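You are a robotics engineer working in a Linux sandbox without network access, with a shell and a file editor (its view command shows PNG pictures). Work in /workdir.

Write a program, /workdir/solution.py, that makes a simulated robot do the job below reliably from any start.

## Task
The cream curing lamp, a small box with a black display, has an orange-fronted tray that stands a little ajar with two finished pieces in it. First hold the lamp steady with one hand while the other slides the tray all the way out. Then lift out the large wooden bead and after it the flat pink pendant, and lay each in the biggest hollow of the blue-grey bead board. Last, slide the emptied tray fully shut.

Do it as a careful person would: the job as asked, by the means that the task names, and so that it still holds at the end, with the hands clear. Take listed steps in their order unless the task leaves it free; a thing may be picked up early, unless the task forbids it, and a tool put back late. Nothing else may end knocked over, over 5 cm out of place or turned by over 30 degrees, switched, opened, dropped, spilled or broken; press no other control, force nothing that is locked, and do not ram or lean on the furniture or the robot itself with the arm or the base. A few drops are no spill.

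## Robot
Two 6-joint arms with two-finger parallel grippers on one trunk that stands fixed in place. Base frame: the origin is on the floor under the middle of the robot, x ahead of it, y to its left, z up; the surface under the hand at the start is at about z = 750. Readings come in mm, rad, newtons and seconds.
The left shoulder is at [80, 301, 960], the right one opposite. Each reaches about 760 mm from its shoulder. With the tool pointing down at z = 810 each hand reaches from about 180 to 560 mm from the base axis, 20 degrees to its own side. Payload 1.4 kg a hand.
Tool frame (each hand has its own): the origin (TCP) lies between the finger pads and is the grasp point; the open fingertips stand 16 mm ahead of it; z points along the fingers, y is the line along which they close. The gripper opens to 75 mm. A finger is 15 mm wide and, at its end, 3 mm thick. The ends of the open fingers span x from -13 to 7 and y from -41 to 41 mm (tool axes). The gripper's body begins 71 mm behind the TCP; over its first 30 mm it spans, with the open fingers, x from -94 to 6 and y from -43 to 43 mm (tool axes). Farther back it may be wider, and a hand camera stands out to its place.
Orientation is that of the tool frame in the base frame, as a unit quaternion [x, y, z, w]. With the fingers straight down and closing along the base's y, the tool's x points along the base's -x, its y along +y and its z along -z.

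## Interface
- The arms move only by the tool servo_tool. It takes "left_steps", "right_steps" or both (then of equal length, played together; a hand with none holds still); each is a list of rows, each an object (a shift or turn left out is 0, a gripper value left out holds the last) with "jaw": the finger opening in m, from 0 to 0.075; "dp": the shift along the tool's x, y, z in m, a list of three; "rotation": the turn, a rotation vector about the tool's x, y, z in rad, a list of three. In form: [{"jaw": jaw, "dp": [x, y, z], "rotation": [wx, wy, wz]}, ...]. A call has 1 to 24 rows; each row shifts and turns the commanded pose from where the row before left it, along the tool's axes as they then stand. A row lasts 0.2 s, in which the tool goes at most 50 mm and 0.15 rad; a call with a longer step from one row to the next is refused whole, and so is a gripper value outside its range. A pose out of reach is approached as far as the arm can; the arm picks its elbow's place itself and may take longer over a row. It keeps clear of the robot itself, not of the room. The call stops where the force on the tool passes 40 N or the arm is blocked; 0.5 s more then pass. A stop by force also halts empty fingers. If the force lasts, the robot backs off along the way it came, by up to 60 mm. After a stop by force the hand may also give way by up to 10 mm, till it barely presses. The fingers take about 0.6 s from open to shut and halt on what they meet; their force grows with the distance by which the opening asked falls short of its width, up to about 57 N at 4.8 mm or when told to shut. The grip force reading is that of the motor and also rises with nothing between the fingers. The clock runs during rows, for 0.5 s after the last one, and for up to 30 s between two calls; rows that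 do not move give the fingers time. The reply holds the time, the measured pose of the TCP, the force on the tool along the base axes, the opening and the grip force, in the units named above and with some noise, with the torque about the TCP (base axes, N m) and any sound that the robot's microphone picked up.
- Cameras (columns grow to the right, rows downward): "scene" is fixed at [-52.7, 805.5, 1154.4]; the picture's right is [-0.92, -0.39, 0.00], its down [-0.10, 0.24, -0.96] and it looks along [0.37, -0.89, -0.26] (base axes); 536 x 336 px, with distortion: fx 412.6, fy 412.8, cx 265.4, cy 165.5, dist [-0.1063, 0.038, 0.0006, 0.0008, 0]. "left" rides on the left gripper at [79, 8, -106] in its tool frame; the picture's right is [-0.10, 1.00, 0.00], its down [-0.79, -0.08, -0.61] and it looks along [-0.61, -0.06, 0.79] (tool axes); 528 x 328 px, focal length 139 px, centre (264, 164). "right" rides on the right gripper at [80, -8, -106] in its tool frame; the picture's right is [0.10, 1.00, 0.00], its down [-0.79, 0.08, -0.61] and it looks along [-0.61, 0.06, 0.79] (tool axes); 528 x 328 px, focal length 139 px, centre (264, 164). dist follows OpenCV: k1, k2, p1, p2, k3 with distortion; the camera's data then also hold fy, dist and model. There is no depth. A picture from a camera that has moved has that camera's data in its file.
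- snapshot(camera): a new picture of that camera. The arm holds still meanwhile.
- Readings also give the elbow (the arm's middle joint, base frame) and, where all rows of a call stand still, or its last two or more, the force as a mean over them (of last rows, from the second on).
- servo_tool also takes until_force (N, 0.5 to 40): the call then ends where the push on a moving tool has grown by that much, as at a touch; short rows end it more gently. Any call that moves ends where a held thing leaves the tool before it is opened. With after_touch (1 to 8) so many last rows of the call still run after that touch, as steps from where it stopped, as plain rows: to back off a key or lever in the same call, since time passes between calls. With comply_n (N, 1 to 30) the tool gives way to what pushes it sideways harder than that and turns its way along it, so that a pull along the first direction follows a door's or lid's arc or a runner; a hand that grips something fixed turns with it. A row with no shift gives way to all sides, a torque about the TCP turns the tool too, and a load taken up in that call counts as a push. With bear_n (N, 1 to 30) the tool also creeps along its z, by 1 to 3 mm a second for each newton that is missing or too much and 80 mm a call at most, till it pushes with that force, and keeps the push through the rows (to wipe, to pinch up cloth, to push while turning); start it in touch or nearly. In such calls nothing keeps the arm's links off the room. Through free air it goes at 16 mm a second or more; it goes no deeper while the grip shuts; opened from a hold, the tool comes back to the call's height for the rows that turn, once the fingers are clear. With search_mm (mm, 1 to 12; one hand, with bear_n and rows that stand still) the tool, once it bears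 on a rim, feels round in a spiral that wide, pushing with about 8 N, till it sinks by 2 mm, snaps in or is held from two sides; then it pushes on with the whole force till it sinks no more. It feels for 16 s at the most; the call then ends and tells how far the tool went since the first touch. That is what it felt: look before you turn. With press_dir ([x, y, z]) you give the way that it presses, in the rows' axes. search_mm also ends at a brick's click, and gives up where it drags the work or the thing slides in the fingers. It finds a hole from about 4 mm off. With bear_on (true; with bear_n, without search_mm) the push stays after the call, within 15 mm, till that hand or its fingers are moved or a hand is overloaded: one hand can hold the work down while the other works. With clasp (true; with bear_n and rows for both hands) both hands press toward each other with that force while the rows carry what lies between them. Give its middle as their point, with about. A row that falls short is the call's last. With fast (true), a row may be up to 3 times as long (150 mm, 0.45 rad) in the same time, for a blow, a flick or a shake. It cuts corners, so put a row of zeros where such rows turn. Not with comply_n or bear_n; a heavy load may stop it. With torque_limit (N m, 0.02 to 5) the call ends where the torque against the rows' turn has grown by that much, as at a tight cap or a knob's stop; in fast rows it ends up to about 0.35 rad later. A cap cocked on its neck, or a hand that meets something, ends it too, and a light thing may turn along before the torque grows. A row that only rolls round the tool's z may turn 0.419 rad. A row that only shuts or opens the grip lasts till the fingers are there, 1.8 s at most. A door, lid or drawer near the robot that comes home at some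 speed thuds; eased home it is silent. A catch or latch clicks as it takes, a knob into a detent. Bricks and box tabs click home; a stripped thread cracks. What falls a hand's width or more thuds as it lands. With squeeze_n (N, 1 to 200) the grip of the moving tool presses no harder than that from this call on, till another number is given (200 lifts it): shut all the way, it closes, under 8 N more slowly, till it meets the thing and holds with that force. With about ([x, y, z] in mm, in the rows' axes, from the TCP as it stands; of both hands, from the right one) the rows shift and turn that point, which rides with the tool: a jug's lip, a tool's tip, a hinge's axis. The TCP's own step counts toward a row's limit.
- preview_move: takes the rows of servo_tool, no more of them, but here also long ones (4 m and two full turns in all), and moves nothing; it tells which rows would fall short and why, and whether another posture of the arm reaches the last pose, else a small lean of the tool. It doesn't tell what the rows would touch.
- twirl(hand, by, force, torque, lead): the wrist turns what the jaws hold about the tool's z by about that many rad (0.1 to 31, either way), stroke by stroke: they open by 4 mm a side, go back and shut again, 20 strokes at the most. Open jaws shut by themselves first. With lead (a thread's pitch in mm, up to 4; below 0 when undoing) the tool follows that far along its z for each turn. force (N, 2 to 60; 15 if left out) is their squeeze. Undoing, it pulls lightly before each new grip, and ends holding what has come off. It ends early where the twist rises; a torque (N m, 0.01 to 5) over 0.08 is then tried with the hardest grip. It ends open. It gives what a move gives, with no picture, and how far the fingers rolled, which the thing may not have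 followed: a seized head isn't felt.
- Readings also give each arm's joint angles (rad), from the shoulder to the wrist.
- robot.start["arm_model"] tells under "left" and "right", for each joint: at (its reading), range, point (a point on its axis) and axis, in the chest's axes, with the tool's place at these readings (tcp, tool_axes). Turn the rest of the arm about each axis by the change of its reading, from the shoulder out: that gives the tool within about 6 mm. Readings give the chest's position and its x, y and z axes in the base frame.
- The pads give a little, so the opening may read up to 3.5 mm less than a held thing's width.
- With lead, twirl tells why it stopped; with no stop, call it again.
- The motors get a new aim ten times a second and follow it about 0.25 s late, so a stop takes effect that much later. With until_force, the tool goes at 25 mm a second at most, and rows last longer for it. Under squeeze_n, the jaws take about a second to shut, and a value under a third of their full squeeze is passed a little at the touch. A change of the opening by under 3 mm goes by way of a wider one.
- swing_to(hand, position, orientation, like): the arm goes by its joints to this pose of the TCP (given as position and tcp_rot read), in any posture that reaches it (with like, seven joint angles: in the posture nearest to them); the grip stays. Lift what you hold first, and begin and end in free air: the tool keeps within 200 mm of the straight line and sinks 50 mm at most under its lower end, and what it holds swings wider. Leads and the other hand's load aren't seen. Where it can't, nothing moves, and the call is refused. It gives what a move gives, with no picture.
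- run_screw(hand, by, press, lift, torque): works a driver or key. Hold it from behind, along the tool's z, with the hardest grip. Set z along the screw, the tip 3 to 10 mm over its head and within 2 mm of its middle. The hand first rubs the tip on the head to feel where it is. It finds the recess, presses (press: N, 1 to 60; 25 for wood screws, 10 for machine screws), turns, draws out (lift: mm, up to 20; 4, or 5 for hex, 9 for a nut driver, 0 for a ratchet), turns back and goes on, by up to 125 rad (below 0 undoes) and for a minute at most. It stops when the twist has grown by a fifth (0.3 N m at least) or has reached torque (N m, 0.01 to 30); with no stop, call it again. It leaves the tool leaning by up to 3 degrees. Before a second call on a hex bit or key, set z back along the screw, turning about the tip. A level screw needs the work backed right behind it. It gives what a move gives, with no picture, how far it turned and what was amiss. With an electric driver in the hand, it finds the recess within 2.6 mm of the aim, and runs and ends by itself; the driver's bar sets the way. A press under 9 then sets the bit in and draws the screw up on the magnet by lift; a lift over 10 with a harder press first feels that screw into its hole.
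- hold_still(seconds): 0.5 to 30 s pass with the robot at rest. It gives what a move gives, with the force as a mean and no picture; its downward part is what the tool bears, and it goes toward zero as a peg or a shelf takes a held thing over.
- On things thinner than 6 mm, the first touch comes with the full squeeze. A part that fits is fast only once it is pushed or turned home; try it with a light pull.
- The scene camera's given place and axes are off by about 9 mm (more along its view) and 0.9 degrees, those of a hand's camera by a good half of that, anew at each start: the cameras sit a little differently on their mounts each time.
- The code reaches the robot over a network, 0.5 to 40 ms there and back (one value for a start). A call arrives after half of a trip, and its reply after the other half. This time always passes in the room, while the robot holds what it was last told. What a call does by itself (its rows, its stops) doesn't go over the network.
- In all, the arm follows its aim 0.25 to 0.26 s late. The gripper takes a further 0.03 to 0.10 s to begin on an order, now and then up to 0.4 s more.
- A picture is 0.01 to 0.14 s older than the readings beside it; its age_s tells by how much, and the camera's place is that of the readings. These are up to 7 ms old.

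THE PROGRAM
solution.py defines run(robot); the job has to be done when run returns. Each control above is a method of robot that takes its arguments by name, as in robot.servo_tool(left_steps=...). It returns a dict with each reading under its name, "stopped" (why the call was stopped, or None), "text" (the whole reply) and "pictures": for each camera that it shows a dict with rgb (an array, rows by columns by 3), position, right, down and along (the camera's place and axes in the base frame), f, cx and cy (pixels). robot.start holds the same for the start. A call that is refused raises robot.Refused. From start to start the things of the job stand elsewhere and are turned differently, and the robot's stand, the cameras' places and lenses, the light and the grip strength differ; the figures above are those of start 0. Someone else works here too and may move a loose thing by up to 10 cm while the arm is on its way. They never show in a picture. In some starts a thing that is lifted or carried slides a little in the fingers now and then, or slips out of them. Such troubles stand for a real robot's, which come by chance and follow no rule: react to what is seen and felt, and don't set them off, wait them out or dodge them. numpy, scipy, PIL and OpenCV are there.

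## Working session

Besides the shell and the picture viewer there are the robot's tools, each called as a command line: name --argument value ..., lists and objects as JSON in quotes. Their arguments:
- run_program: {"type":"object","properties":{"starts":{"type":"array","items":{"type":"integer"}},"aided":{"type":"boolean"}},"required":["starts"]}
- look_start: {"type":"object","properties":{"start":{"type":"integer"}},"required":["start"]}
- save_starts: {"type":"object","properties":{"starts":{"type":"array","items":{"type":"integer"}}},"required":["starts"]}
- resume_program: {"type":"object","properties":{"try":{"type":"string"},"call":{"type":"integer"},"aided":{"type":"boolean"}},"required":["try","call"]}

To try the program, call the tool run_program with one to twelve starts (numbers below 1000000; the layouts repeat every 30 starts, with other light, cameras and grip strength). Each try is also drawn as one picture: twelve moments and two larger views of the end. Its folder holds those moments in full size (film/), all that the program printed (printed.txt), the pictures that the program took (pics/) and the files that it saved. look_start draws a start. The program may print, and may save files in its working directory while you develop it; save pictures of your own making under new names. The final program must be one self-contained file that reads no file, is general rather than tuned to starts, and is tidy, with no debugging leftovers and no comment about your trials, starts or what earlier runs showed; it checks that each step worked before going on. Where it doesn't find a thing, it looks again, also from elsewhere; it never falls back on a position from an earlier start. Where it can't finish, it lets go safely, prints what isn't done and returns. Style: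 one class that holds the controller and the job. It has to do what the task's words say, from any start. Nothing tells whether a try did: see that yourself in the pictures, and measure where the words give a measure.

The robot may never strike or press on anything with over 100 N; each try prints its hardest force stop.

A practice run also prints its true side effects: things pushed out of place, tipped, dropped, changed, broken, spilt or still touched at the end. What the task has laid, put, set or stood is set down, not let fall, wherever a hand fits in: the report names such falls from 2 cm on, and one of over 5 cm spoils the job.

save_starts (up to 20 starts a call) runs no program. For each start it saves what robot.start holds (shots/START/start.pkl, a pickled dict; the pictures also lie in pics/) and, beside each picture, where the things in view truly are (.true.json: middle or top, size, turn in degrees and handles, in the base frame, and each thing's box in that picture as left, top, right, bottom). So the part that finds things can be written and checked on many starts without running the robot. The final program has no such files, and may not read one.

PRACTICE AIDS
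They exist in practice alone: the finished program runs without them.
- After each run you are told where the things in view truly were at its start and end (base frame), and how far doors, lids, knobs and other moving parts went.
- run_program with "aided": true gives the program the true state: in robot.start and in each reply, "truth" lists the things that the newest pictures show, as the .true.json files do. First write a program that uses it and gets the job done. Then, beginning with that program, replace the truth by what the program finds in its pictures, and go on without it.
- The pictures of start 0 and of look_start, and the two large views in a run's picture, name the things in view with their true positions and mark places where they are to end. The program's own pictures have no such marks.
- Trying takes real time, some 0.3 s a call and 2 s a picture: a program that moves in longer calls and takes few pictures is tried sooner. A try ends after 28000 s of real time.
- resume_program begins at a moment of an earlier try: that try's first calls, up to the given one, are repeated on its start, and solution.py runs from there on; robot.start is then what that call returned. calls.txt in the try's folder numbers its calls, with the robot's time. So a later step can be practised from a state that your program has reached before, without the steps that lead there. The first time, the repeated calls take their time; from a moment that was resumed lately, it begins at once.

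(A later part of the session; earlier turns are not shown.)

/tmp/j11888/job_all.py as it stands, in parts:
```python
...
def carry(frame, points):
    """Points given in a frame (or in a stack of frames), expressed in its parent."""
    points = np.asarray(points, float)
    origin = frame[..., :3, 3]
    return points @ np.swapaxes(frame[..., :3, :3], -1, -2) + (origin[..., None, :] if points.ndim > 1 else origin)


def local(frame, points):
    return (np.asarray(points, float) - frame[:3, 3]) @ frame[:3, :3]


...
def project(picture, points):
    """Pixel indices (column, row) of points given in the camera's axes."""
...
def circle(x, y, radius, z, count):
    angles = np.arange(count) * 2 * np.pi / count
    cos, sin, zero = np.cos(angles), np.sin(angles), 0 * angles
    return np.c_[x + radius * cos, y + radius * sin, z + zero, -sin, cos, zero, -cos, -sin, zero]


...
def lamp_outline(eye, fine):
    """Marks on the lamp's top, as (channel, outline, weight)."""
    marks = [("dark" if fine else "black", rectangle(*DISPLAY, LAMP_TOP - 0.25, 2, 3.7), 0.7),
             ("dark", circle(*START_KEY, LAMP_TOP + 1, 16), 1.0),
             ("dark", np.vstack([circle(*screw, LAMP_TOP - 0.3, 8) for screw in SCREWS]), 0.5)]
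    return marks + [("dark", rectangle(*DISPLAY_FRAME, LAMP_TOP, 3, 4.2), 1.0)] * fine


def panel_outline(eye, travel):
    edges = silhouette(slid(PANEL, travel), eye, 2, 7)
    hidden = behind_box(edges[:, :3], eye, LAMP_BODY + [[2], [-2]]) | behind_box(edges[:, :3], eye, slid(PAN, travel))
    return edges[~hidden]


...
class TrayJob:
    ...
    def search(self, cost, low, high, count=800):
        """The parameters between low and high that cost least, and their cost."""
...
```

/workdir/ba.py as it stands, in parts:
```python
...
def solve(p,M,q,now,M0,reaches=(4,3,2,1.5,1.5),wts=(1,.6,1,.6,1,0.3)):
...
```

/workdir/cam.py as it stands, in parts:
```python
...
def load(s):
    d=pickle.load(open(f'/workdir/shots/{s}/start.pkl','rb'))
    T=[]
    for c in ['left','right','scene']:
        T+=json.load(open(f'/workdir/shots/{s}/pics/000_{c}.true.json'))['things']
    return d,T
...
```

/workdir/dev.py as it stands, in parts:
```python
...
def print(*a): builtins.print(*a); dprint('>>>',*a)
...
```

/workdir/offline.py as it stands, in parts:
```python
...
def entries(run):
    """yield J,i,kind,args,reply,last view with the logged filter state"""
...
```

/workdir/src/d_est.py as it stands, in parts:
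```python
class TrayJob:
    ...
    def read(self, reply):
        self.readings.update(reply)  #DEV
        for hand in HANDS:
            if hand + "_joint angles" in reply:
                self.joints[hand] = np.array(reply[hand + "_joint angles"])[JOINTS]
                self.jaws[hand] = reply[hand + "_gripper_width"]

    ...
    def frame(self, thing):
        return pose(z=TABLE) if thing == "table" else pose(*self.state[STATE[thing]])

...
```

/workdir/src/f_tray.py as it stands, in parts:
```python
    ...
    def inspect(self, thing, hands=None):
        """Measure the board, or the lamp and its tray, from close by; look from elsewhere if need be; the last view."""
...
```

```bash
cd /workdir && cat src/d_est.py
```

```text
class TrayJob:
    """The two-arm controller and the job."""

    def __init__(self, robot):
        self.robot = robot
        self.readings = {}  #DEV
        self.joints, self.jaws = {}, {}
        self.read(robot.start)
        self.arms = {hand: arm_model(robot.start, hand) for hand in HANDS}
        self.rng = np.random.default_rng(0)
        self.state = np.zeros(42)
        self.covariance = np.zeros((42, 42))
        self.mounts = {}
        for camera, picture in robot.start["pictures"].items():
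            spread = np.r_[6, 6, 10, [0.8 * DEG] * 3] if camera == "scene" else np.r_[4, 4, 7, [0.4 * DEG] * 3]
            self.covariance[STATE[camera], STATE[camera]] = np.diag(spread ** 2)
            self.mounts[camera] = camera_pose(picture)
        for hand, arm in self.arms.items():
            self.mounts[hand] = np.linalg.solve(forward(arm, self.joints[hand])[0], self.mounts[hand])
            self.covariance[STATE[hand + " joints"], STATE[hand + " joints"]] = joint_errors(arm, self.joints[hand])
        self.found = set()
        self.travel = 0.0
        self.first_pictures = robot.start["pictures"]
        self.hints = {"lamp": [], "board": []}
        self.command = dict.fromkeys(HANDS)
        self.sides = {hand: np.zeros(6) for hand in HANDS}
        self.margin = 18.0
        self.slid_from = []
        self.jammed = False
        self.pieces = {}
        self.laid = set()
        self.failed_grasps = []
        self.held = None

    # ------------------------------------------------------------ readings

    def call(self, name, **arguments):
        reply = getattr(self.robot, name)(**arguments)
        self.read(reply)
        if reply.get("stopped"):
            # A stop sets the commanded poses of both hands anew.
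            self.command = dict.fromkeys(HANDS)
        return reply

    def read(self, reply):
        self.readings.update(reply)  #DEV
        for hand in HANDS:
            if hand + "_joint angles" in reply:
                self.joints[hand] = np.array(reply[hand + "_joint angles"])[JOINTS]
                self.jaws[hand] = reply[hand + "_gripper_width"]

    def offsets(self, hand):
        return self.state[STATE[hand + " joints"]]

    def angles(self, hand):
        """The true joint angles, as far as they are known."""
        return self.joints[hand] + self.offsets(hand)

    def tool(self, hand):
        return forward(self.arms[hand], self.angles(hand))[0]

    def frame(self, thing):
        return pose(z=TABLE) if thing == "table" else pose(*self.state[STATE[thing]])

    # ------------------------------------------------------------ seeing

    def eye(self, view, state=None):
        """The pose of the camera that took a view."""
        state = self.state if state is None else state
        mount = self.mounts[view.camera] @ pose(*state[STATE[view.camera]])
        if view.camera == "scene":
            return mount
        return forward(self.arms[view.camera], view.joints + state[STATE[view.camera + " joints"]])[0] @ mount

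    def snapshot(self, camera):
        if camera in HANDS and self.joints[camera][2] < 1.5 * STRETCHED:
            self.call("hold_still", seconds=1.5)
        picture = self.call("snapshot", camera=camera)["pictures"][camera]
        if camera in HANDS:
            # The arm may have crept on since its last readings; the picture tells where to.
            tool = camera_pose(picture) @ np.linalg.inv(self.mounts[camera])
            self.joints[camera] = inverse(self.arms[camera], tool, self.joints[camera])[0]
        return self.make_view(camera, picture)

    def make_view(self, camera, picture):
        """Prepare a picture: calibrate on the open fingers in it, and mask what the arms hide."""
        view = SimpleNamespace(camera=camera, picture=picture, channels=channels(picture["rgb"]),
                               joints=self.joints.get(camera), fitted={"table"})
        if camera in HANDS and self.jaws[camera] > 70:
            self.see_fingers(view)
        eye = self.eye(view)
        free = np.pad(np.ones(np.array(picture["rgb"].shape[:2]) - 6, np.float32), 3)
        rows, columns = np.indices(free.shape)
        rays = np.dstack([columns - picture["cx"], rows - picture["cy"], 0 * rows + picture["f"]])
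        free[behind_box(carry(eye, 20 * rays), eye[:3, 3], BEAM + [[-10], [10]])] = 0.0
        for hand, arm in self.arms.items():
            for finger in finger_points(self.jaws[hand]):
                points = local(eye, carry(self.tool(hand), finger))
                if points[:, 2].min() > 15:
                    hull = cv2.convexHull(project(picture, points).round().astype(np.int32))
                    cv2.fillConvexPoly(free, hull, 0.0)
                    cv2.polylines(free, [hull], True, 0.0, 4 if hand == camera else 10)
            for centre, radius in zip(local(eye, arm_spheres(arm, self.angles(hand))), ARM_RADII):
                if centre[2] > max(1.3 * radius, 0.4 * np.linalg.norm(centre)):
                    middle = project(picture, centre).round().astype(int).tolist()
                    cv2.circle(free, middle, round(radius * picture["f"] / centre[2]), 0.0, -1)
        view.free = free
        return view

    def see_fingers(self, view):
        """Correct a hand camera's mount by where the open fingers show."""
        def predict(state):
            return np.linalg.inv(self.mounts[view.camera] @ pose(*state[STATE[view.camera]]))

        frame, outline = predict(self.state), finger_outline(self.jaws[view.camera])
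        if view.camera not in self.found:
            shifts = np.mgrid[-15:16:1.5, -15:16:1.5, -24:25:3].reshape(3, -1).T
            normals = edge_profiles(view, frame, "dark", outline[0][1], np.zeros(1))[1]
            pixels = project(view.picture, carry(frame, outline[0][1][:, :3]) + shifts[:, None])
            dark = cv2.GaussianBlur(np.maximum(view.channels["dark"], -0.65), (0, 0), 1)
            contrast = (sample(dark, pixels + 1.5 * normals) - sample(dark, pixels - 1.5 * normals)).mean(1)
            frame = pose(*shifts[contrast.argmax()]) @ frame
        fit = fit_outline(view, frame, lambda eye, fine: outline, (3, 2, 1.5, 1), (8, 1.5 * DEG), masked=False)
        if fit.quality > 0.65:
            self.fuse(view, predict, fit)
            self.found.add(view.camera)

    def innovation(self, view, predict, fit, state):
        """How far the state's prediction lies from a fit, the derivative of that, and its noise."""
        residual = twist_between(fit.frame, predict(state))
        rows = np.array([twist_between(fit.frame, predict(state + step)) - residual for step in 1e-4 * np.eye(42)]).T / 1e-4
        wobble = rows[:, STATE[view.camera]] * np.r_[0.5, 0.5, 0.004 * np.linalg.norm(fit.frame[:3, 3]), [0.15 * DEG] * 3]
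        return residual, rows, fit.covariance + wobble @ wobble.T

    def fuse(self, view, predict, fit):
        """One update of the iterated Kalman filter."""
        state = self.state
        for _ in range(3):
            residual, rows, noise = self.innovation(view, predict, fit, state)
            gain = self.covariance @ rows.T @ np.linalg.inv(rows @ self.covariance @ rows.T + noise)
            state = self.state - gain @ (residual + rows @ (self.state - state))
        keep = np.eye(42) - gain @ rows
        self.state, self.covariance = state, keep @ self.covariance @ keep.T + gain @ noise @ gain.T

    def fit_thing(self, view, thing, frame):
        """Fit the lamp or the board from a first guess of its pose in the camera's axes."""
        spread = (12, 2.5 * DEG)
        if thing == "lamp":
            fit = fit_outline(view, frame, lamp_outline, (5, 3, 2, 1.5), spread)
            if fit.quality > 0.4:
                fit = fit_outline(view, fit.frame, lamp_outline, (2, 1.5, 1), spread, rough_travel(view, fit.frame))
        else:
            fit = fit_outline(view, frame, board_outline, (7, 5, 4, 3, 2, 1.5, 1), spread)
        fit.likeness = likeness(view, fit.frame, thing)
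        quality, support, alike = (0.55, 40, 0.75) if thing == "lamp" else (0.55, 52, 0.36)
        eye = local(fit.frame @ pose(z=TOPS[thing]), (0, 0, 0))
        fit.grazing = eye[2] < 0.3 * np.linalg.norm(eye)
        fit.sure = fit.quality > quality and fit.support > support and fit.likeness > alike and not fit.grazing
        return fit

    def observe(self, view, thing, search=True):
        """Look for the lamp or the board in a view, first where it was; the fit, or None."""
        def predict(state):
            return np.linalg.solve(self.eye(view, state), pose(*state[part]))

        def surprise(fit):
            residual, rows, noise = self.innovation(view, predict, fit, self.state)
            return residual @ np.linalg.solve(rows @ self.covariance @ rows.T + noise, residual)

        part, known, fit = STATE[thing], thing in self.found, None
        drift = np.diag(np.r_[0.3, 0.3, 0.1, 0.1 * DEG, 0.03 * DEG, 0.03 * DEG] ** 2)
        self.fits = []  #DEV
        if known:
            self.covariance[part, part] += drift
            fit = self.fit_thing(view, thing, predict(self.state))
            self.fits = [fit]  #DEV
            fit.d2 = surprise(fit)  #DEV
            if not (fit.sure or fit.quality > 0.7 and fit.support > 22 and not fit.grazing) or surprise(fit) > 25:
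                # The play of the joints may have turned the camera by some degrees.
                turns = pose(pitch=[0.07, -0.07, 0, 0], roll=[0, 0, 0.07, -0.07]) if fit.expected > 35 else []
                fits = [fit] + [self.fit_thing(view, thing, turn @ predict(self.state)) for turn in turns]
                fit = max((fit for fit in fits if fit.sure or fit.quality > 0.8 and fit.support > 35 and not fit.grazing),
                          key=lambda fit: fit.support, default=None)
                if fit: fit.d2 = surprise(fit); self.fits.append(fit)  #DEV
        if fit is None and search:
            top = TOPS[thing]
            centre, radius = (self.state[part][:2], 140.0) if known else ((430.0, 0.0), 480.0)
            plane = np.linalg.solve(self.eye(view), pose(*centre, TABLE + top))
            fits = [self.fit_thing(view, thing, plane @ match @ pose(z=-top))
                    for match in match_pattern(view, plane, thing, radius, 4)]
            self.fits += fits  #DEV
            for f in fits: f.d2 = surprise(f) if known else 0  #DEV
            self.hints[thing] += [(fit.support * fit.likeness, carry(self.eye(view), fit.frame[:3, 3])) for fit in fits]
            fit = max((fit for fit in fits if fit.sure), key=lambda fit: fit.support * fit.likeness, default=None)
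        self.note(view, thing, fit)  #DEV
        if fit is None:
            return None
        if known and surprise(fit) > 25:
            # Allow for that play, and for a nudge of the thing; what is still a surprise has been moved.
            self.covariance[part, part] += 100 * drift
            if view.camera in HANDS:
                joints = STATE[view.camera + " joints"]
                self.covariance[joints, joints] += 0.2 * joint_errors(self.arms[view.camera], view.joints)
        if not known or surprise(fit) > 25:
            if not fit.sure:
                return None
            if not known:
                lift, tilt = (1.5, 1.5 * DEG) if thing == "lamp" else (0.5, 0.2 * DEG)
                self.state[part] = 0, 0, TABLE, 0, 0, 0
                self.covariance[part, :] = self.covariance[:, part] = 0
                self.covariance[part, part] = np.diag(np.r_[0, 0, lift, 0, tilt, tilt] ** 2)
            seen = self.eye(view) @ fit.frame
            self.state[part][[0, 1, 3]] = *seen[:2, 3], np.arctan2(seen[1, 0], seen[0, 0])
            self.covariance[part, part] += np.diag(np.r_[60, 60, 0, 0.3, 0, 0] ** 2)
        self.fuse(view, predict, fit)
        self.found.add(thing)
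        view.fitted.add(thing)
        self.hints[thing].clear()
        if fit.travel is not None:
            self.travel = fit.travel
        return fit

    def resting_place(self, eye, point, name):
        """Where a piece lies that is seen from the eye toward a point: on the lamp, the tray, the board or the table."""
        levels = [("lamp top", "lamp", LAMP_TOP, [(-66, 66, -51, 51)]),
                  ("tray", "lamp", TRAY_FLOOR, [slid(PAN, self.travel)[:, :2].T.ravel()]),
                  ("big hollow", "board", HOLLOW_FLOOR, [BIG_HOLLOW]), ("small hollow", "board", HOLLOW_FLOOR, SMALL_HOLLOWS),
                  ("board top", "board", BOARD_TOP - 3 * (name == "bead"), [BOARD]), ("table", "table", 0.0, None)]
        for on, thing, height, areas in levels:
            a, b = local(self.frame(thing), [eye, point])
            x, y, _ = a + (b - a) * (height + PIECES[name].middle - a[2]) / (b[2] - a[2])
            if areas is None or any(within(area, x, y) for area in areas):
                return resting(on, thing, x, y, height)

    def where(self, place):
        return carry(self.frame(place.thing), place.at)

    def veiled(self, view, name, place):
        """Whether the orange front, which lends its colour to all behind it, covers some of a piece at that place."""
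        disc = self.where(place) + circle(0, 0, 0.6 * PIECES[name].radius, PIECES[name].middle, 8)[:, :3]
        lamp = self.frame("lamp")
        return behind_box(local(lamp, disc), local(lamp, self.eye(view)[:3, 3]), slid(PANEL, self.travel) + [[-1], [1]]).any()

    def table_room(self, view, middle, radius, spared=0.0):
        """A function for how far points lie, seen from above, from the clutter that a view shows round a spot."""
        room = bare_table(view, np.linalg.solve(self.eye(view), pose(*middle)), radius, 2.5, spared)
        return lambda points: map_coordinates(room, np.moveaxis((points - middle + radius)[..., 1::-1] / 2.5, -1, 0), order=1)

    def see_piece(self, view, name, near, radius):
        """The place of the piece that a view shows closest to a point, or None."""
        eye, places = self.eye(view), []
        plane = pose(*near) @ pose(z=PIECES[name].middle)

        def plane_at(place):
            return np.linalg.solve(eye, self.frame(place.thing) @ pose(*place.at) @ pose(z=PIECES[name].middle))

        for spot in colour_spots(view, np.linalg.solve(eye, plane), name, radius)[:40]:
            middle = measure_piece(view, plane_at(self.resting_place(eye[:3, 3], carry(plane, spot), name)), name)
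            if middle is not None:
                place = self.resting_place(eye[:3, 3], carry(eye, middle), name)
                places += [place] * (not self.veiled(view, name, place))
        place = min(places, key=lambda place: np.linalg.norm(self.where(place) - near), default=None)
        if place and name == "pendant":
            place.loop = loop_heading(view, plane_at(place) @ pose(z=-2))
        self.note3(view, name, place, places, near, radius)  #DEV
        return place

    def note(self, view, thing, fit): pass  #DEV
    def note3(self, *a): pass  #DEV
```

```bash
cd /workdir && cat > t68.py <<'E'
from offline import *
ims=[];labs=[]
for run,idx in (('051_start327',(178,188,192,216)),('051_start314',(149,160,164,189))):
    for J,i,n,k,r,v in entries(run):
        if i in idx:
            im=v.picture['rgb'].copy()
            im=cv2.resize(im,None,fx=2,fy=2,interpolation=cv2.INTER_CUBIC)
            eye=J.eye(v)
            L=np.linalg.solve(eye,J.frame('lamp'))
            e=local(L,(0,0,0)); O=[o for _,o,_ in lamp_outline(e,True)]+[panel_outline(e,J.travel)]
            for x in (project(v.picture,carry(L,np.vstack(O)[:,:3]))+.5)*2:
                if abs(x).max()<5000: cv2.circle(im,(int(x[0]),int(x[1])),1,(0,255,0),-1)
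            if n=='piece':
                x=(project(v.picture,local(eye,k['near']+[0,0,2]))+.5)*2
                cv2.circle(im,(int(x[0]),int(x[1])),3,(0,0,255),-1)
            ims.append(im[0:500,200:850]); labs.append(f'{run} {i}')
import inspect; print(inspect.signature(mont))
H=[np.hstack(ims[i:i+2]) for i in range(0,8,2)]
cv2.imwrite('/tmp/a.png',np.vstack(H)[...,::-1])
E
python3 t68.py
```

```text
(files, out, cols=3, scale=1.0, crop=None)
```

View /tmp/a.png

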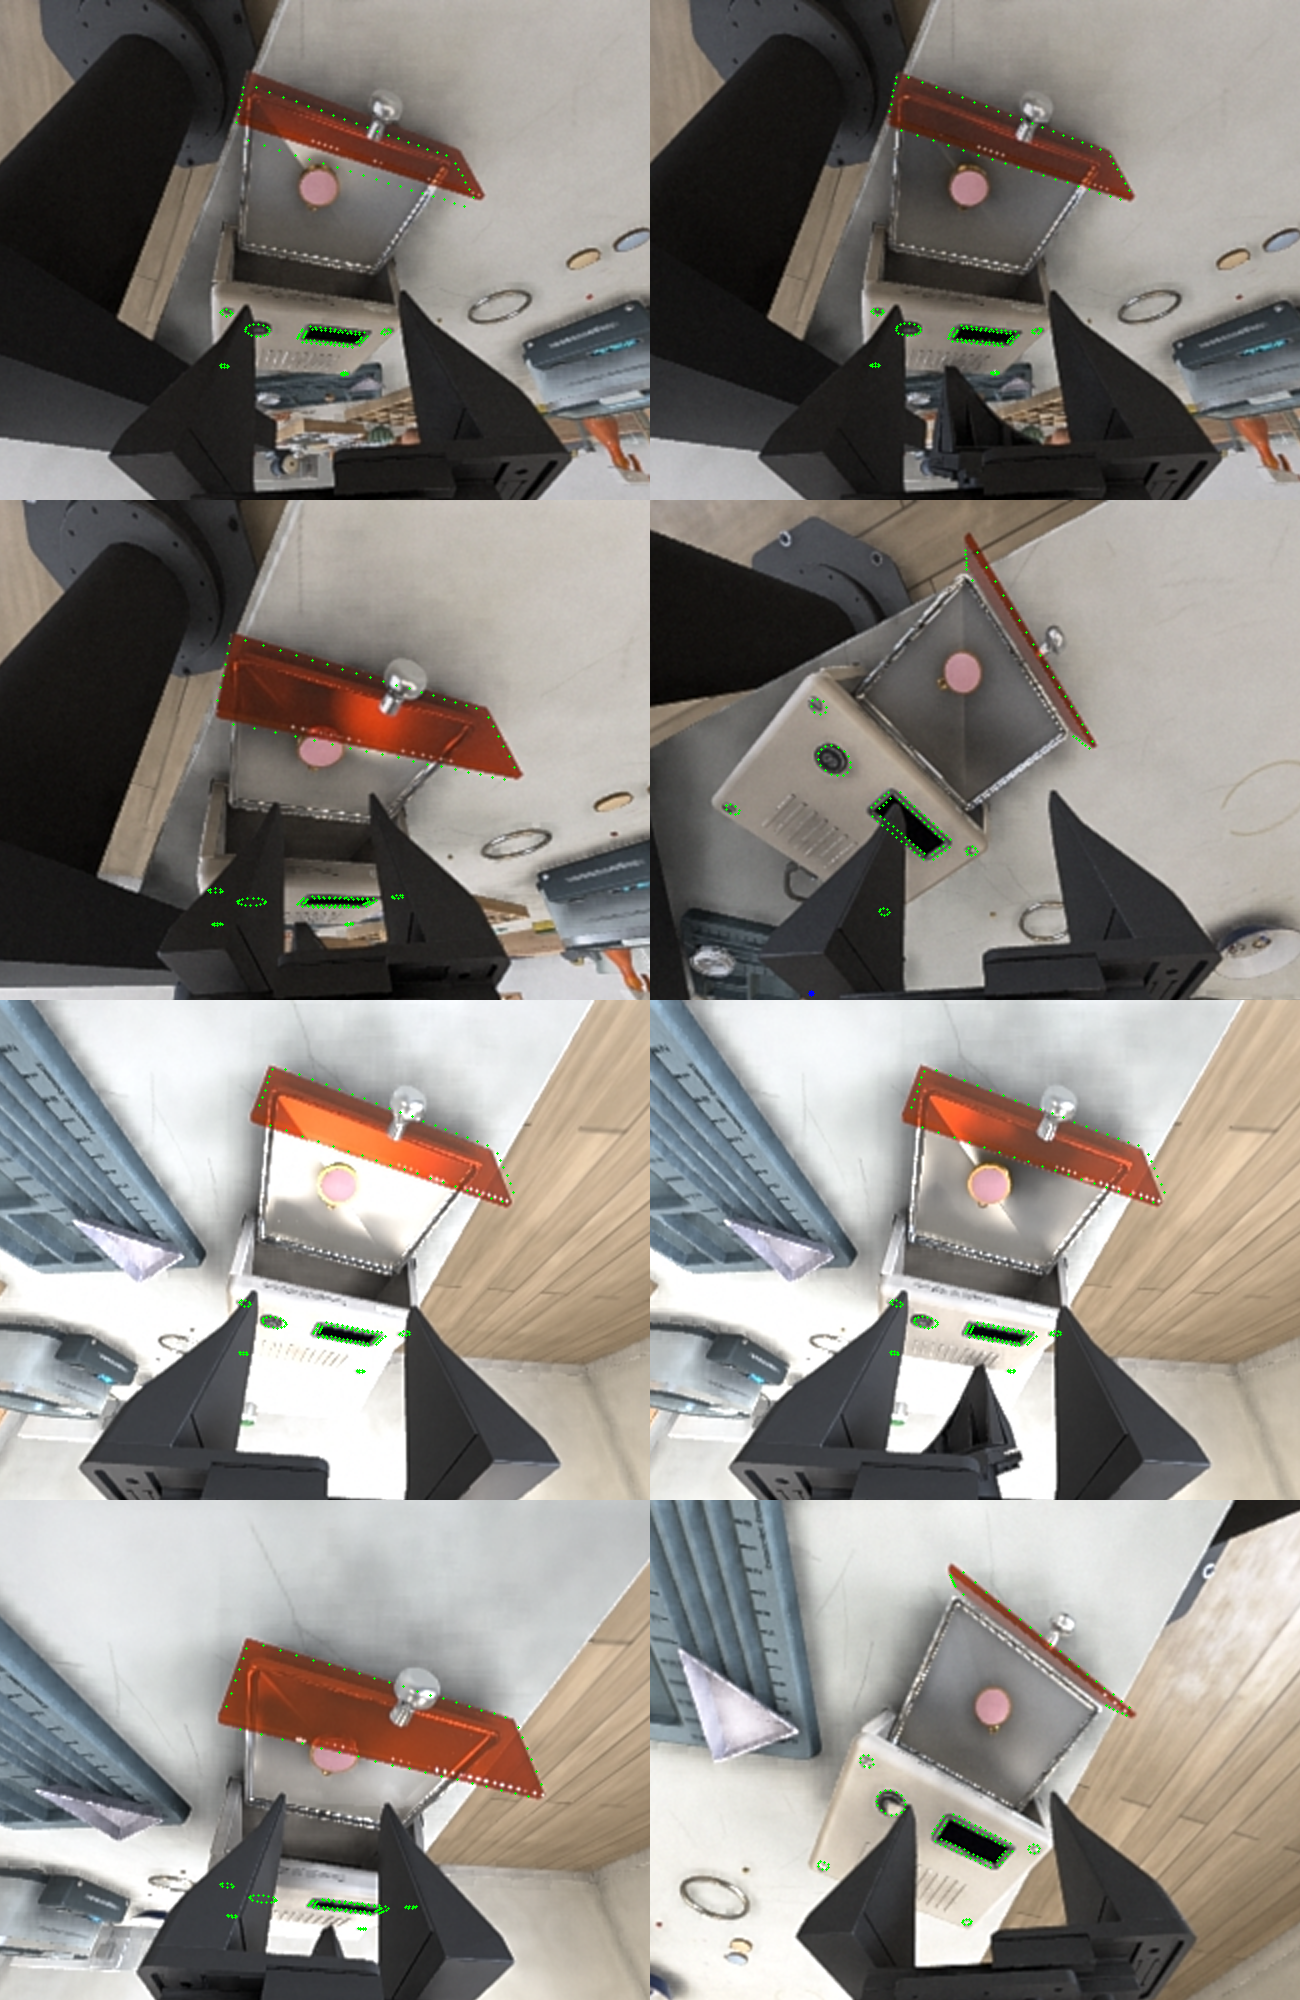

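```bash
cd /workdir && cat > t69.py <<'E'
import glob,re
rows=[]
for f in sorted(glob.glob('runs/0[3-5]*/dev.txt')):
    L=open(f).read().split('\n')
    for i,l in enumerate(L):
        if ' gripped ' in l:
            # last piece line before
            j=max(k for k in range(i) if ' piece ' in L[k])
            name=L[j].split()[4]; seen='--' not in L[j].split()[5]
            c=max(k for k in range(i) if ' carry ' in L[k])
            on=[L[k].split()[5] for k in range(c-6,i) if ' piece ' in L[k] and L[k].split()[4]==name and L[k].split()[5]!='--']
            sl=float(re.search(r'slant ([\d.]+)',l).group(1))
            miss='missed' in L[i+1]
            slip=any('slipped' in x for x in L[i+1:i+3])
            rows.append((f.split('/')[1],name,on[-1] if on else '?',seen,round(sl),miss,slip))
from collections import Counter
C=Counter((r[1],r[2],r[3],r[4]) for r in rows); M=Counter((r[1],r[2],r[3],r[4]) for r in rows if r[5]); S=Counter((r[1],r[2],r[3],r[4]) for r in rows if r[6])
for k in sorted(C): print(k,C[k],'missed',M[k],'slipped',S[k])
print([r for r in rows if r[5]])
E
python3 t69.py; grep -n "def hidden" -A14 src/*.py
```

```text
('bead', '?', False, 0) 1 missed 0 slipped 0
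('bead', '?', False, 6) 1 missed 0 slipped 0
('bead', '?', False, 12) 1 missed 0 slipped 0
('bead', 'board', True, 6) 1 missed 0 slipped 0
('bead', 'board', True, 29) 2 missed 1 slipped 0
('bead', 'table', True, 0) 1 missed 0 slipped 0
('bead', 'table', True, 12) 2 missed 0 slipped 0
('bead', 'table', True, 17) 5 missed 0 slipped 0
('bead', 'table', True, 23) 4 missed 1 slipped 0
('bead', 'table', True, 29) 1 missed 0 slipped 0
('bead', 'table', True, 34) 2 missed 0 slipped 0
('bead', 'tray', False, 6) 2 missed 0 slipped 0
('bead', 'tray', False, 23) 2 missed 0 slipped 0
('bead', 'tray', False, 34) 1 missed 0 slipped 0
('bead', 'tray', True, 0) 2 missed 0 slipped 0
('bead', 'tray', True, 6) 7 missed 0 slipped 0
('bead', 'tray', True, 12) 5 missed 0 slipped 0
('bead', 'tray', True, 17) 7 missed 0 slipped 0
('bead', 'tray', True, 23) 7 missed 0 slipped 0
('bead', 'tray', True, 29) 3 missed 0 slipped 0
('bead', 'tray', True, 34) 8 missed 0 slipped 0
('pendant', 'big', True, 17) 2 missed 1 slipped 0
('pendant', 'board', True, 0) 1 missed 0 slipped 0
('pendant', 'board', True, 17) 1 missed 0 slipped 0
('pendant', 'board', True, 29) 1 missed 0 slipped 0
('pendant', 'table', True, 12) 3 missed 1 slipped 0
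('pendant', 'table', True, 17) 4 missed 0 slipped 0
('pendant', 'table', True, 23) 5 missed 0 slipped 0
('pendant', 'table', True, 29) 1 missed 0 slipped 0
('pendant', 'tray', False, 17) 3 missed 1 slipped 0
('pendant', 'tray', False, 23) 12 missed 3 slipped 0
('pendant', 'tray', False, 29) 4 missed 0 slipped 0
('pendant', 'tray', True, 6) 3 missed 0 slipped 0
('pendant', 'tray', True, 12) 8 missed 0 slipped 0
('pendant', 'tray', True, 17) 13 missed 1 slipped 0
('pendant', 'tray', True, 23) 3 missed 0 slipped 0
('pendant', 'tray', True, 29) 4 missed 1 slipped 0
('pendant', 'tray', True, 34) 3 missed 0 slipped 0
[('034_start101', 'pendant', 'big', True, 17, True, False), ('034_start120', 'bead', 'board', True, 29, True, False), ('034_start120', 'bead', 'table', True, 23, True, False), ('034_start120', 'pendant', 'tray', True, 29, True, False), ('035_start157', 'pendant', 'tray', True, 17, True, False), ('043_start12', 'pendant', 'tray', False, 17, True, False), ('050_start302', 'pendant', 'tray', False, 23, True, False), ('051_start314', 'pendant', 'tray', False, 23, True, False), ('051_start323', 'pendant', 'table', True, 12, True, False), ('051_start327', 'pendant', 'tray', False, 23, True, False)]
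src/e_move.py:183:    def hidden(self, point, eyes):
src/e_move.py-184-        """Whether the beam, the lamp or the tray's front hides a point from the eyes."""
src/e_move.py-185-        hidden = behind_box(point, eyes, BEAM)
src/e_move.py-186-        if "lamp" in self.found:
src/e_move.py-187-            point, eyes = local(self.frame("lamp"), point), local(self.frame("lamp"), eyes)
src/e_move.py-188-            for box in (LAMP_BODY, slid(PANEL, self.travel)):
src/e_move.py-189-                grown = box + [[-12, -12, 0], [12, 12, 0]]
src/e_move.py-190-                hidden |= behind_box(point, eyes, grown if box_distance(point, grown) > 0 else box - [0, 0, 1])
src/e_move.py-191-        return hidden
src/e_move.py-192-
src/e_move.py-193-    def blindness(self, hand, tools, points):
src/e_move.py-194-        """Cost of tool poses for each of the points that the hand's camera would not show."""
src/e_move.py-195-        eyes = tools @ self.mounts[hand]
src/e_move.py-196-        total = 0.0
src/e_move.py-197-        for point in points:
```

```bash
cd /workdir && cat > t70.py <<'E'
import pickle,sys,numpy as np
log=pickle.load(open(f'/workdir/runs/{sys.argv[1]}/log.pkl','rb'))
last={}
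for i,(n,k,r) in enumerate(log):
    for t in (r.get('truth') or []) if isinstance(r,dict) and r.get('pictures') else []:
        if t['name'] in('uv resin lamp plug','uv resin lamp cord','uv resin lamp'):
            key=(tuple(np.round(t['centre'])),t.get('yaw') and round(t['yaw']))
            if last.get(t['name'])!=key: print(i,round(r.get('time_s',0)),t['name'],key)
            last[t['name']]=key
E
python3 t70.py 051_start327; python3 t70.py 050_start327; cat src/f_tray.py
```

```text
0 0 uv resin lamp ((np.float64(322.0), np.float64(-11.0), np.float64(790.0)), 153)
0 0 uv resin lamp plug ((np.float64(281.0), np.float64(-137.0), np.float64(771.0)), -134)
0 0 uv resin lamp cord ((np.float64(303.0), np.float64(-133.0), np.float64(770.0)), None)
213 0 uv resin lamp ((np.float64(322.0), np.float64(-10.0), np.float64(790.0)), 153)
213 0 uv resin lamp plug ((np.float64(280.0), np.float64(-101.0), np.float64(774.0)), 139)
213 0 uv resin lamp cord ((np.float64(303.0), np.float64(-136.0), np.float64(763.0)), None)
0 0 uv resin lamp ((np.float64(322.0), np.float64(-11.0), np.float64(790.0)), 153)
0 0 uv resin lamp plug ((np.float64(281.0), np.float64(-137.0), np.float64(771.0)), -134)
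0 0 uv resin lamp cord ((np.float64(303.0), np.float64(-133.0), np.float64(770.0)), None)
106 0 uv resin lamp ((np.float64(322.0), np.float64(-10.0), np.float64(790.0)), 153)

    # ------------------------------------------------------------ finding the lamp and the board

    def free_hands(self):
        return [hand for hand in HANDS if not self.holds(hand)]

    def survey(self, thing):
        """Search the table for the lamp or the board, first where a picture hinted at it."""
        spots = [(430, 100), (450, -160), (300, -350), (560, 180), (560, -20), (300, 330), (500, -380), (300, 0)]
        spots.sort(key=lambda spot: spot[1] * (1 if thing == "board" else -1))
        eyes = []
        for spot in spots + spots[:4]:
            if thing in self.found:
                return
            score, hint = max(self.hints[thing], key=lambda hint: hint[0], default=(0, None))
            self.hints[thing].clear()
            point = hint if score > 8 and len(eyes) % 3 < 2 else np.array([*spot, TABLE])
            view = self.look_at(self.free_hands(), [point], 340, eyes)
            eyes.append(self.eye(view)[:3, 3])
            self.observe(view, thing)
        if thing not in self.found:
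            raise RuntimeError(f"the {thing} was not found")

    def inspect(self, thing, hands=None):
        """Measure the board, or the lamp and its tray, from close by; look from elsewhere if need be; the last view."""
        eyes = []
        for distance in (215, 280, 340, 240):
            self.survey(thing)
            front = [(x, PANEL[0, 1] - self.travel - 1, z) for x, z in ((-55, 56), (0, 40), (55, 56))]
            marks = LAMP_MARKS + front if thing == "lamp" else [(0, 15, BOARD_TOP)]
            view = self.look_at(hands or self.free_hands(), carry(self.frame(thing), marks),
                                distance + 40 * (thing == "board"), eyes)
            eyes.append(self.eye(view)[:3, 3])
            fit = self.observe(view, thing)
            if fit and fit.sure and (thing == "board" or fit.travel is not None or hands):
                return view
            if not fit and len(eyes) == 3:
                self.found.discard(thing)
        raise RuntimeError(f"the {thing} was not seen clearly")

    def find_things(self):
        views = [self.make_view(camera, picture) for camera, picture in self.first_pictures.items()]
        self.first_pictures = {}
        for thing in ("lamp", "board"):
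            for view in views:
                self.observe(view, thing)
        self.inspect("board")
        # Both hands work at the lamp, so both cameras have to have seen it.
        for hand in ("right", "left"):
            self.inspect("lamp", [hand])
        return True

    def stays(self, thing, hand):
        """Check by a new picture that the lamp or the board still stands where the plan has it; that view."""
        marks = np.array([[-60, 0, 0], [60, 0, 0]])
        before = carry(self.frame(thing), marks)
        view = next((view for view in map(self.snapshot, (hand, "scene", OTHER[hand])) if self.observe(view, thing)), None)
        if view is None:
            raise RuntimeError(f"the {thing} is not to be seen where it was")
        if np.linalg.norm(carry(self.frame(thing), marks) - before, axis=1).max() > 15:
            raise RuntimeError(f"the {thing} is no longer where it was")
        return view

    # ------------------------------------------------------------ the tray

    def hook_poses(self, v, travel):
        """Poses in which one finger dips in behind the tray's front, and has drawn it all the way out."""
        x, gap, yaw, lean, tilt, swing = v
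        point = (TIP[0], np.sign(np.cos(yaw)) * HOOK_JAW / 2, TIP[2])
        point = np.broadcast_arrays(*point)
        inside = tool_pose(x, PANEL[1, 1] - travel + gap, 47, yaw, lean, tilt, point)
        outside = tool_pose(x, PANEL[1, 1] - TRAY_STROKE, 47, yaw, lean, tilt + swing, point)
        # A tilted finger meets the front's top edge before its tip does.
        outside[..., 1, 3] += np.maximum(0, 10 * outside[..., 1, 2] / -outside[..., 2, 2])
        return self.frame("lamp") @ inside, self.frame("lamp") @ outside

    def plan_hold(self, hand, tools):
        """How a hand best presses on the lamp (in its frame) while the other works at these tool poses, and the cost."""
        def hold(x, y, yaw, lean, tilt):
            return tool_pose(x, y, LAMP_TOP + TIP_RADIUS, yaw, lean, tilt)

        def cost(x, y, *turns):
            tool = self.frame("lamp") @ hold(x, y, *turns)
            total = (x ** 2 + (y - 20) ** 2) / 50 ** 2 + 5 * slant(tool) ** 2
            total += crowding(np.hypot(x - START_KEY[0], y - START_KEY[1]) - 20, 20)
            return total + np.maximum(self.strain(hand, tool, self.travel, swept),
                                      self.strain(hand, raised(tool, TRANSIT + 10), None, swept))

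        worker = self.arms[OTHER[hand]]
        swept = arm_spheres(worker, inverse(worker, np.r_[tools, raised(tools)])[0])
        best, total = self.search(cost, (-58, -8, -np.pi, -0.3, -0.55), (58, 43, np.pi, 0.6, 0.55))
        return hold(*best), total

    def plan_opening(self):
        """Choose the hand that pulls, its hook, and where and how the other presses on the lamp."""
        travel, plans = self.travel, []
        fingers = finger_points(HOOK_JAW).reshape(-1, 3)

        def cost(*v):
            inside, outside = self.hook_poses(v, travel)
            total = 0.5 * (v[0] / 40) ** 2 + 4 * (v[2] - heading) ** 2 + 2 * v[3] ** 2 + 6 * v[4] ** 2 + 3 * v[5] ** 2
            gap = np.min([self.lamp_gap(carry(pose(z=up) @ inside, fingers), 0, travel) for up in (0, 8, 25)], (0, 1))
            total += crowding(gap, 5) + 0.1 * crowding(gap, 8)
            return total + np.max([self.strain(hand, inside, travel), self.strain(hand, outside, TRAY_STROKE),
                                   *(self.strain(hand, raised(end)) for end in (inside, outside))], 0)

        for hand in HANDS:
            for heading in (0, np.pi):
                hook, total = self.search(cost, (-42, 2, heading - 0.4, -0.2, -0.3, -0.3),
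                                          (42, max(min(travel - 4, 14), 3), heading + 0.4, 0.55, 0.3, 0.3))
                if total < COST_LIMIT:
                    hold, more = self.plan_hold(OTHER[hand], np.array(self.hook_poses(hook, travel)))
                    plans.append(SimpleNamespace(cost=total + more, puller=hand, holder=OTHER[hand], hook=hook, hold=hold))
        if not plans:
            raise RuntimeError("the tray is out of reach")
        return min(plans, key=lambda plan: plan.cost)

    def hold_lamp(self, hand, hold, depth):
        """Press the shut fingertips on the lamp's top, by aiming that far below it."""
        self.go(hand, raised(self.frame("lamp") @ hold, TRANSIT + 10), jaw=75)
        self.stays("lamp", hand)
        goal = self.frame("lamp") @ hold
        self.grip(hand, 0)
        self.move(hand, pose(z=14) @ goal, 10, tolerance=3)
        self.move(hand, pose(z=-depth) @ goal, 4)
        self.note2('hold', hand, goal)  #DEV
        if abs(self.miss(hand, goal)[2]) > 6:
            raise RuntimeError("the hand does not rest on the lamp")
        return True

    def steady_lamp(self, hand, grasp):
        """Rest a hand on the lamp if there is room beside the other hand's grasp; true in that case."""
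        hold, cost = self.plan_hold(hand, grasp[None])
        self.say('steady', hand, cost, hold[:3, 3], slant(hold))  #DEV
        steady = cost < HOLD_LIMIT and self.attempt(self.hold_lamp, hand, hold, 8)
        if not steady:
            self.park(hand)
        self.observe(self.snapshot(OTHER[hand]), "lamp", search=False)
        return steady

    def push_on(self, hand, goal, way, lag):
        """Slide the tray to the goal, and aim ever farther beyond till its stop holds the fingers back by that lag."""
        self.move(hand, goal, 5)
        for beyond in lag + np.array([3.5, 6.5, 9.5]):
            aim = pose(*(way * beyond)) @ goal
            self.move(hand, aim, 1.3)
            self.note2('leaned', hand, goal)  #DEV
            if lag < self.miss(hand, aim) @ way < beyond + 4:
                break

    def pull_tray(self):
        """Hold the lamp with one hand, and draw the tray out with a finger of the other."""
        plan = self.plan_opening()
        self.say('plan', plan.cost, plan.puller, plan.hook, plan.hold[:3, 3], slant(plan.hold))  #DEV
        hand = plan.puller
        self.park(hand)
        self.hold_lamp(plan.holder, plan.hold, 12)
        self.go(hand, raised(self.hook_poses(plan.hook, self.travel)[0]), jaw=HOOK_JAW)
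        self.stays("lamp", hand)
        self.move(hand, pose(z=32) @ self.hook_poses(plan.hook, self.travel)[0], 12)
        self.observe(self.snapshot(hand), "lamp", search=False)
        inside, outside = self.hook_poses(plan.hook, self.travel)
        self.move(hand, pose(z=22) @ inside, 6, tolerance=2)
        self.move(hand, inside, 5)
        self.note2('hook', hand, inside)  #DEV
        if np.linalg.norm(self.miss(hand, inside)) > 7:
            raise RuntimeError("the finger did not get in behind the tray's front")
        way = -self.frame("lamp")[:3, 1]
        under_way = inside @ from_twist(twist_between(inside, outside) * min(0.8, 24 / (TRAY_STROKE - self.travel)))
        self.slid_from.append(self.travel)
        self.move(hand, under_way, 4)
        self.note2('under way', hand, under_way)  #DEV
        if self.miss(hand, under_way) @ way > 10:
            self.relax(hand)
            raise RuntimeError("the tray does not slide")
        self.push_on(hand, outside, way, 5.0)
        self.travel = TRAY_STROKE
        self.move(hand, pose(*(-6 * way)) @ outside, 3)
        self.rise(hand)
        self.park(plan.holder)

    def try_slide(self, slide):
        """Slide the tray, unless it has twice refused to move on from where it stands."""
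        self.jammed = sum(abs(self.travel - earlier) < 2 for earlier in self.slid_from) > 1
        if not self.jammed:
            slide()

    def open_tray(self):
        """Pull the tray out unless it is seen to be; true in that case."""
        self.inspect("lamp")
        if self.travel > TRAY_STROKE - 2.5:
            return True
        self.try_slide(self.pull_tray)
        return False

    def push_pose(self, x, z, yaw, lean, tilt, travel):
        """The shut fingers against the outside of the tray's front, in the lamp's frame."""
        tool = tool_pose(x, 0, z, yaw, lean, tilt)
        points = carry(tool, finger_points(0, 30).reshape(-1, 3))
        before = (points[..., 2] < PANEL[1, 2] + 1) & (np.abs(points[..., 0]) < PANEL[1, 0] + 1)
        tool[..., 1, 3] += PANEL[0, 1] - travel - np.where(before, points[..., 1], -99).max(-1)
        return tool

    def plan_shutting(self):
        lamp, travel, plans = self.frame("lamp"), self.travel, []
        fingers = finger_points(0, 30).reshape(-1, 3)

        def ends(x, z, yaw, lean, tilt, more_lean, more_tilt):
            return self.push_pose(x, z, yaw, lean + more_lean, tilt + more_tilt, travel), self.push_pose(x, z, yaw, lean, tilt, 0)

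        def cost(*v):
            out, shut = ends(*v)
            total = (v[0] / 60) ** 2 + 2 * slant(shut) ** 2 + 3 * (v[5] ** 2 + v[6] ** 2) + ((v[1] - 38) / 15) ** 2
            points = carry(shut, fingers)
            shielded = (points[..., 2] < PANEL[1, 2] + 6) & (np.abs(points[..., 0]) < PANEL[1, 0] + 1)
            total += crowding(np.where(shielded, 99, box_distance(points, LAMP_BODY, 6)).min(1), 7)
            total += ((PANEL[0, 1] - carry(shut, TIP)[:, 1]) / 12) ** 2
            total += 3 * self.blindness(hand, raised(lamp @ pose(y=-14) @ out), carry(lamp, LAMP_MARKS))
            for tool, at in ((out, travel), (shut, 0)):
                total += crowding(box_distance(carry(tool, fingers), slid(KNOB, at)).min(1), 6)
            return total + np.max([self.strain(hand, lamp @ pose(y=-14) @ out, travel), self.strain(hand, lamp @ shut, 0),
                                   *(self.strain(hand, raised(lamp @ pose(y=-14) @ end)) for end in (out, shut))], 0)

        for hand in HANDS:
            v, total = self.search(cost, (-48, 30, -np.pi, -0.25, -0.45, -0.3, -0.3), (48, 46, np.pi, 0.5, 0.45, 0.3, 0.3))
            plans.append((total, hand, *ends(*v)))
            self.say('shut plan', total, hand, v)  #DEV
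        total, *plan = min(plans, key=lambda plan: plan[0])
        if total > 1.5 * COST_LIMIT:
            raise RuntimeError("the tray's front is out of reach")
        return plan

    def push_tray(self):
        """Ease the tray home with the shut fingers."""
        hand, out, shut = self.plan_shutting()
        self.park(OTHER[hand])
        clear = pose(y=-14)
        self.go(hand, raised(self.frame("lamp") @ clear @ out), jaw=75)
        self.stays("lamp", hand)
        lamp = self.frame("lamp")
        self.grip(hand, 0)
        self.move(hand, pose(z=36) @ lamp @ clear @ out, 12, tolerance=4)
        self.move(hand, lamp @ clear @ out, 8)
        self.note2('front', hand, lamp @ clear @ out)  #DEV
        if self.miss(hand, lamp @ clear @ out)[2] < -8:
            raise RuntimeError("the fingers did not get down before the tray's front")
        self.slid_from.append(self.travel)
        self.travel = 0.0
        self.push_on(hand, lamp @ shut, lamp[:3, 1], 2.5)
        self.move(hand, lamp @ clear @ shut, 5)
        self.rise(hand)

    def shut_tray(self):
        """Push the tray in unless it is seen to be shut; true in that case."""
        self.inspect("lamp")
        if self.travel < 1.5:
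            return True
        self.try_slide(self.push_tray)
        return False

    def note2(self, *a): pass  #DEV
    def say(self, *a): pass  #DEV
    def note4(self, *a): pass  #DEV
```

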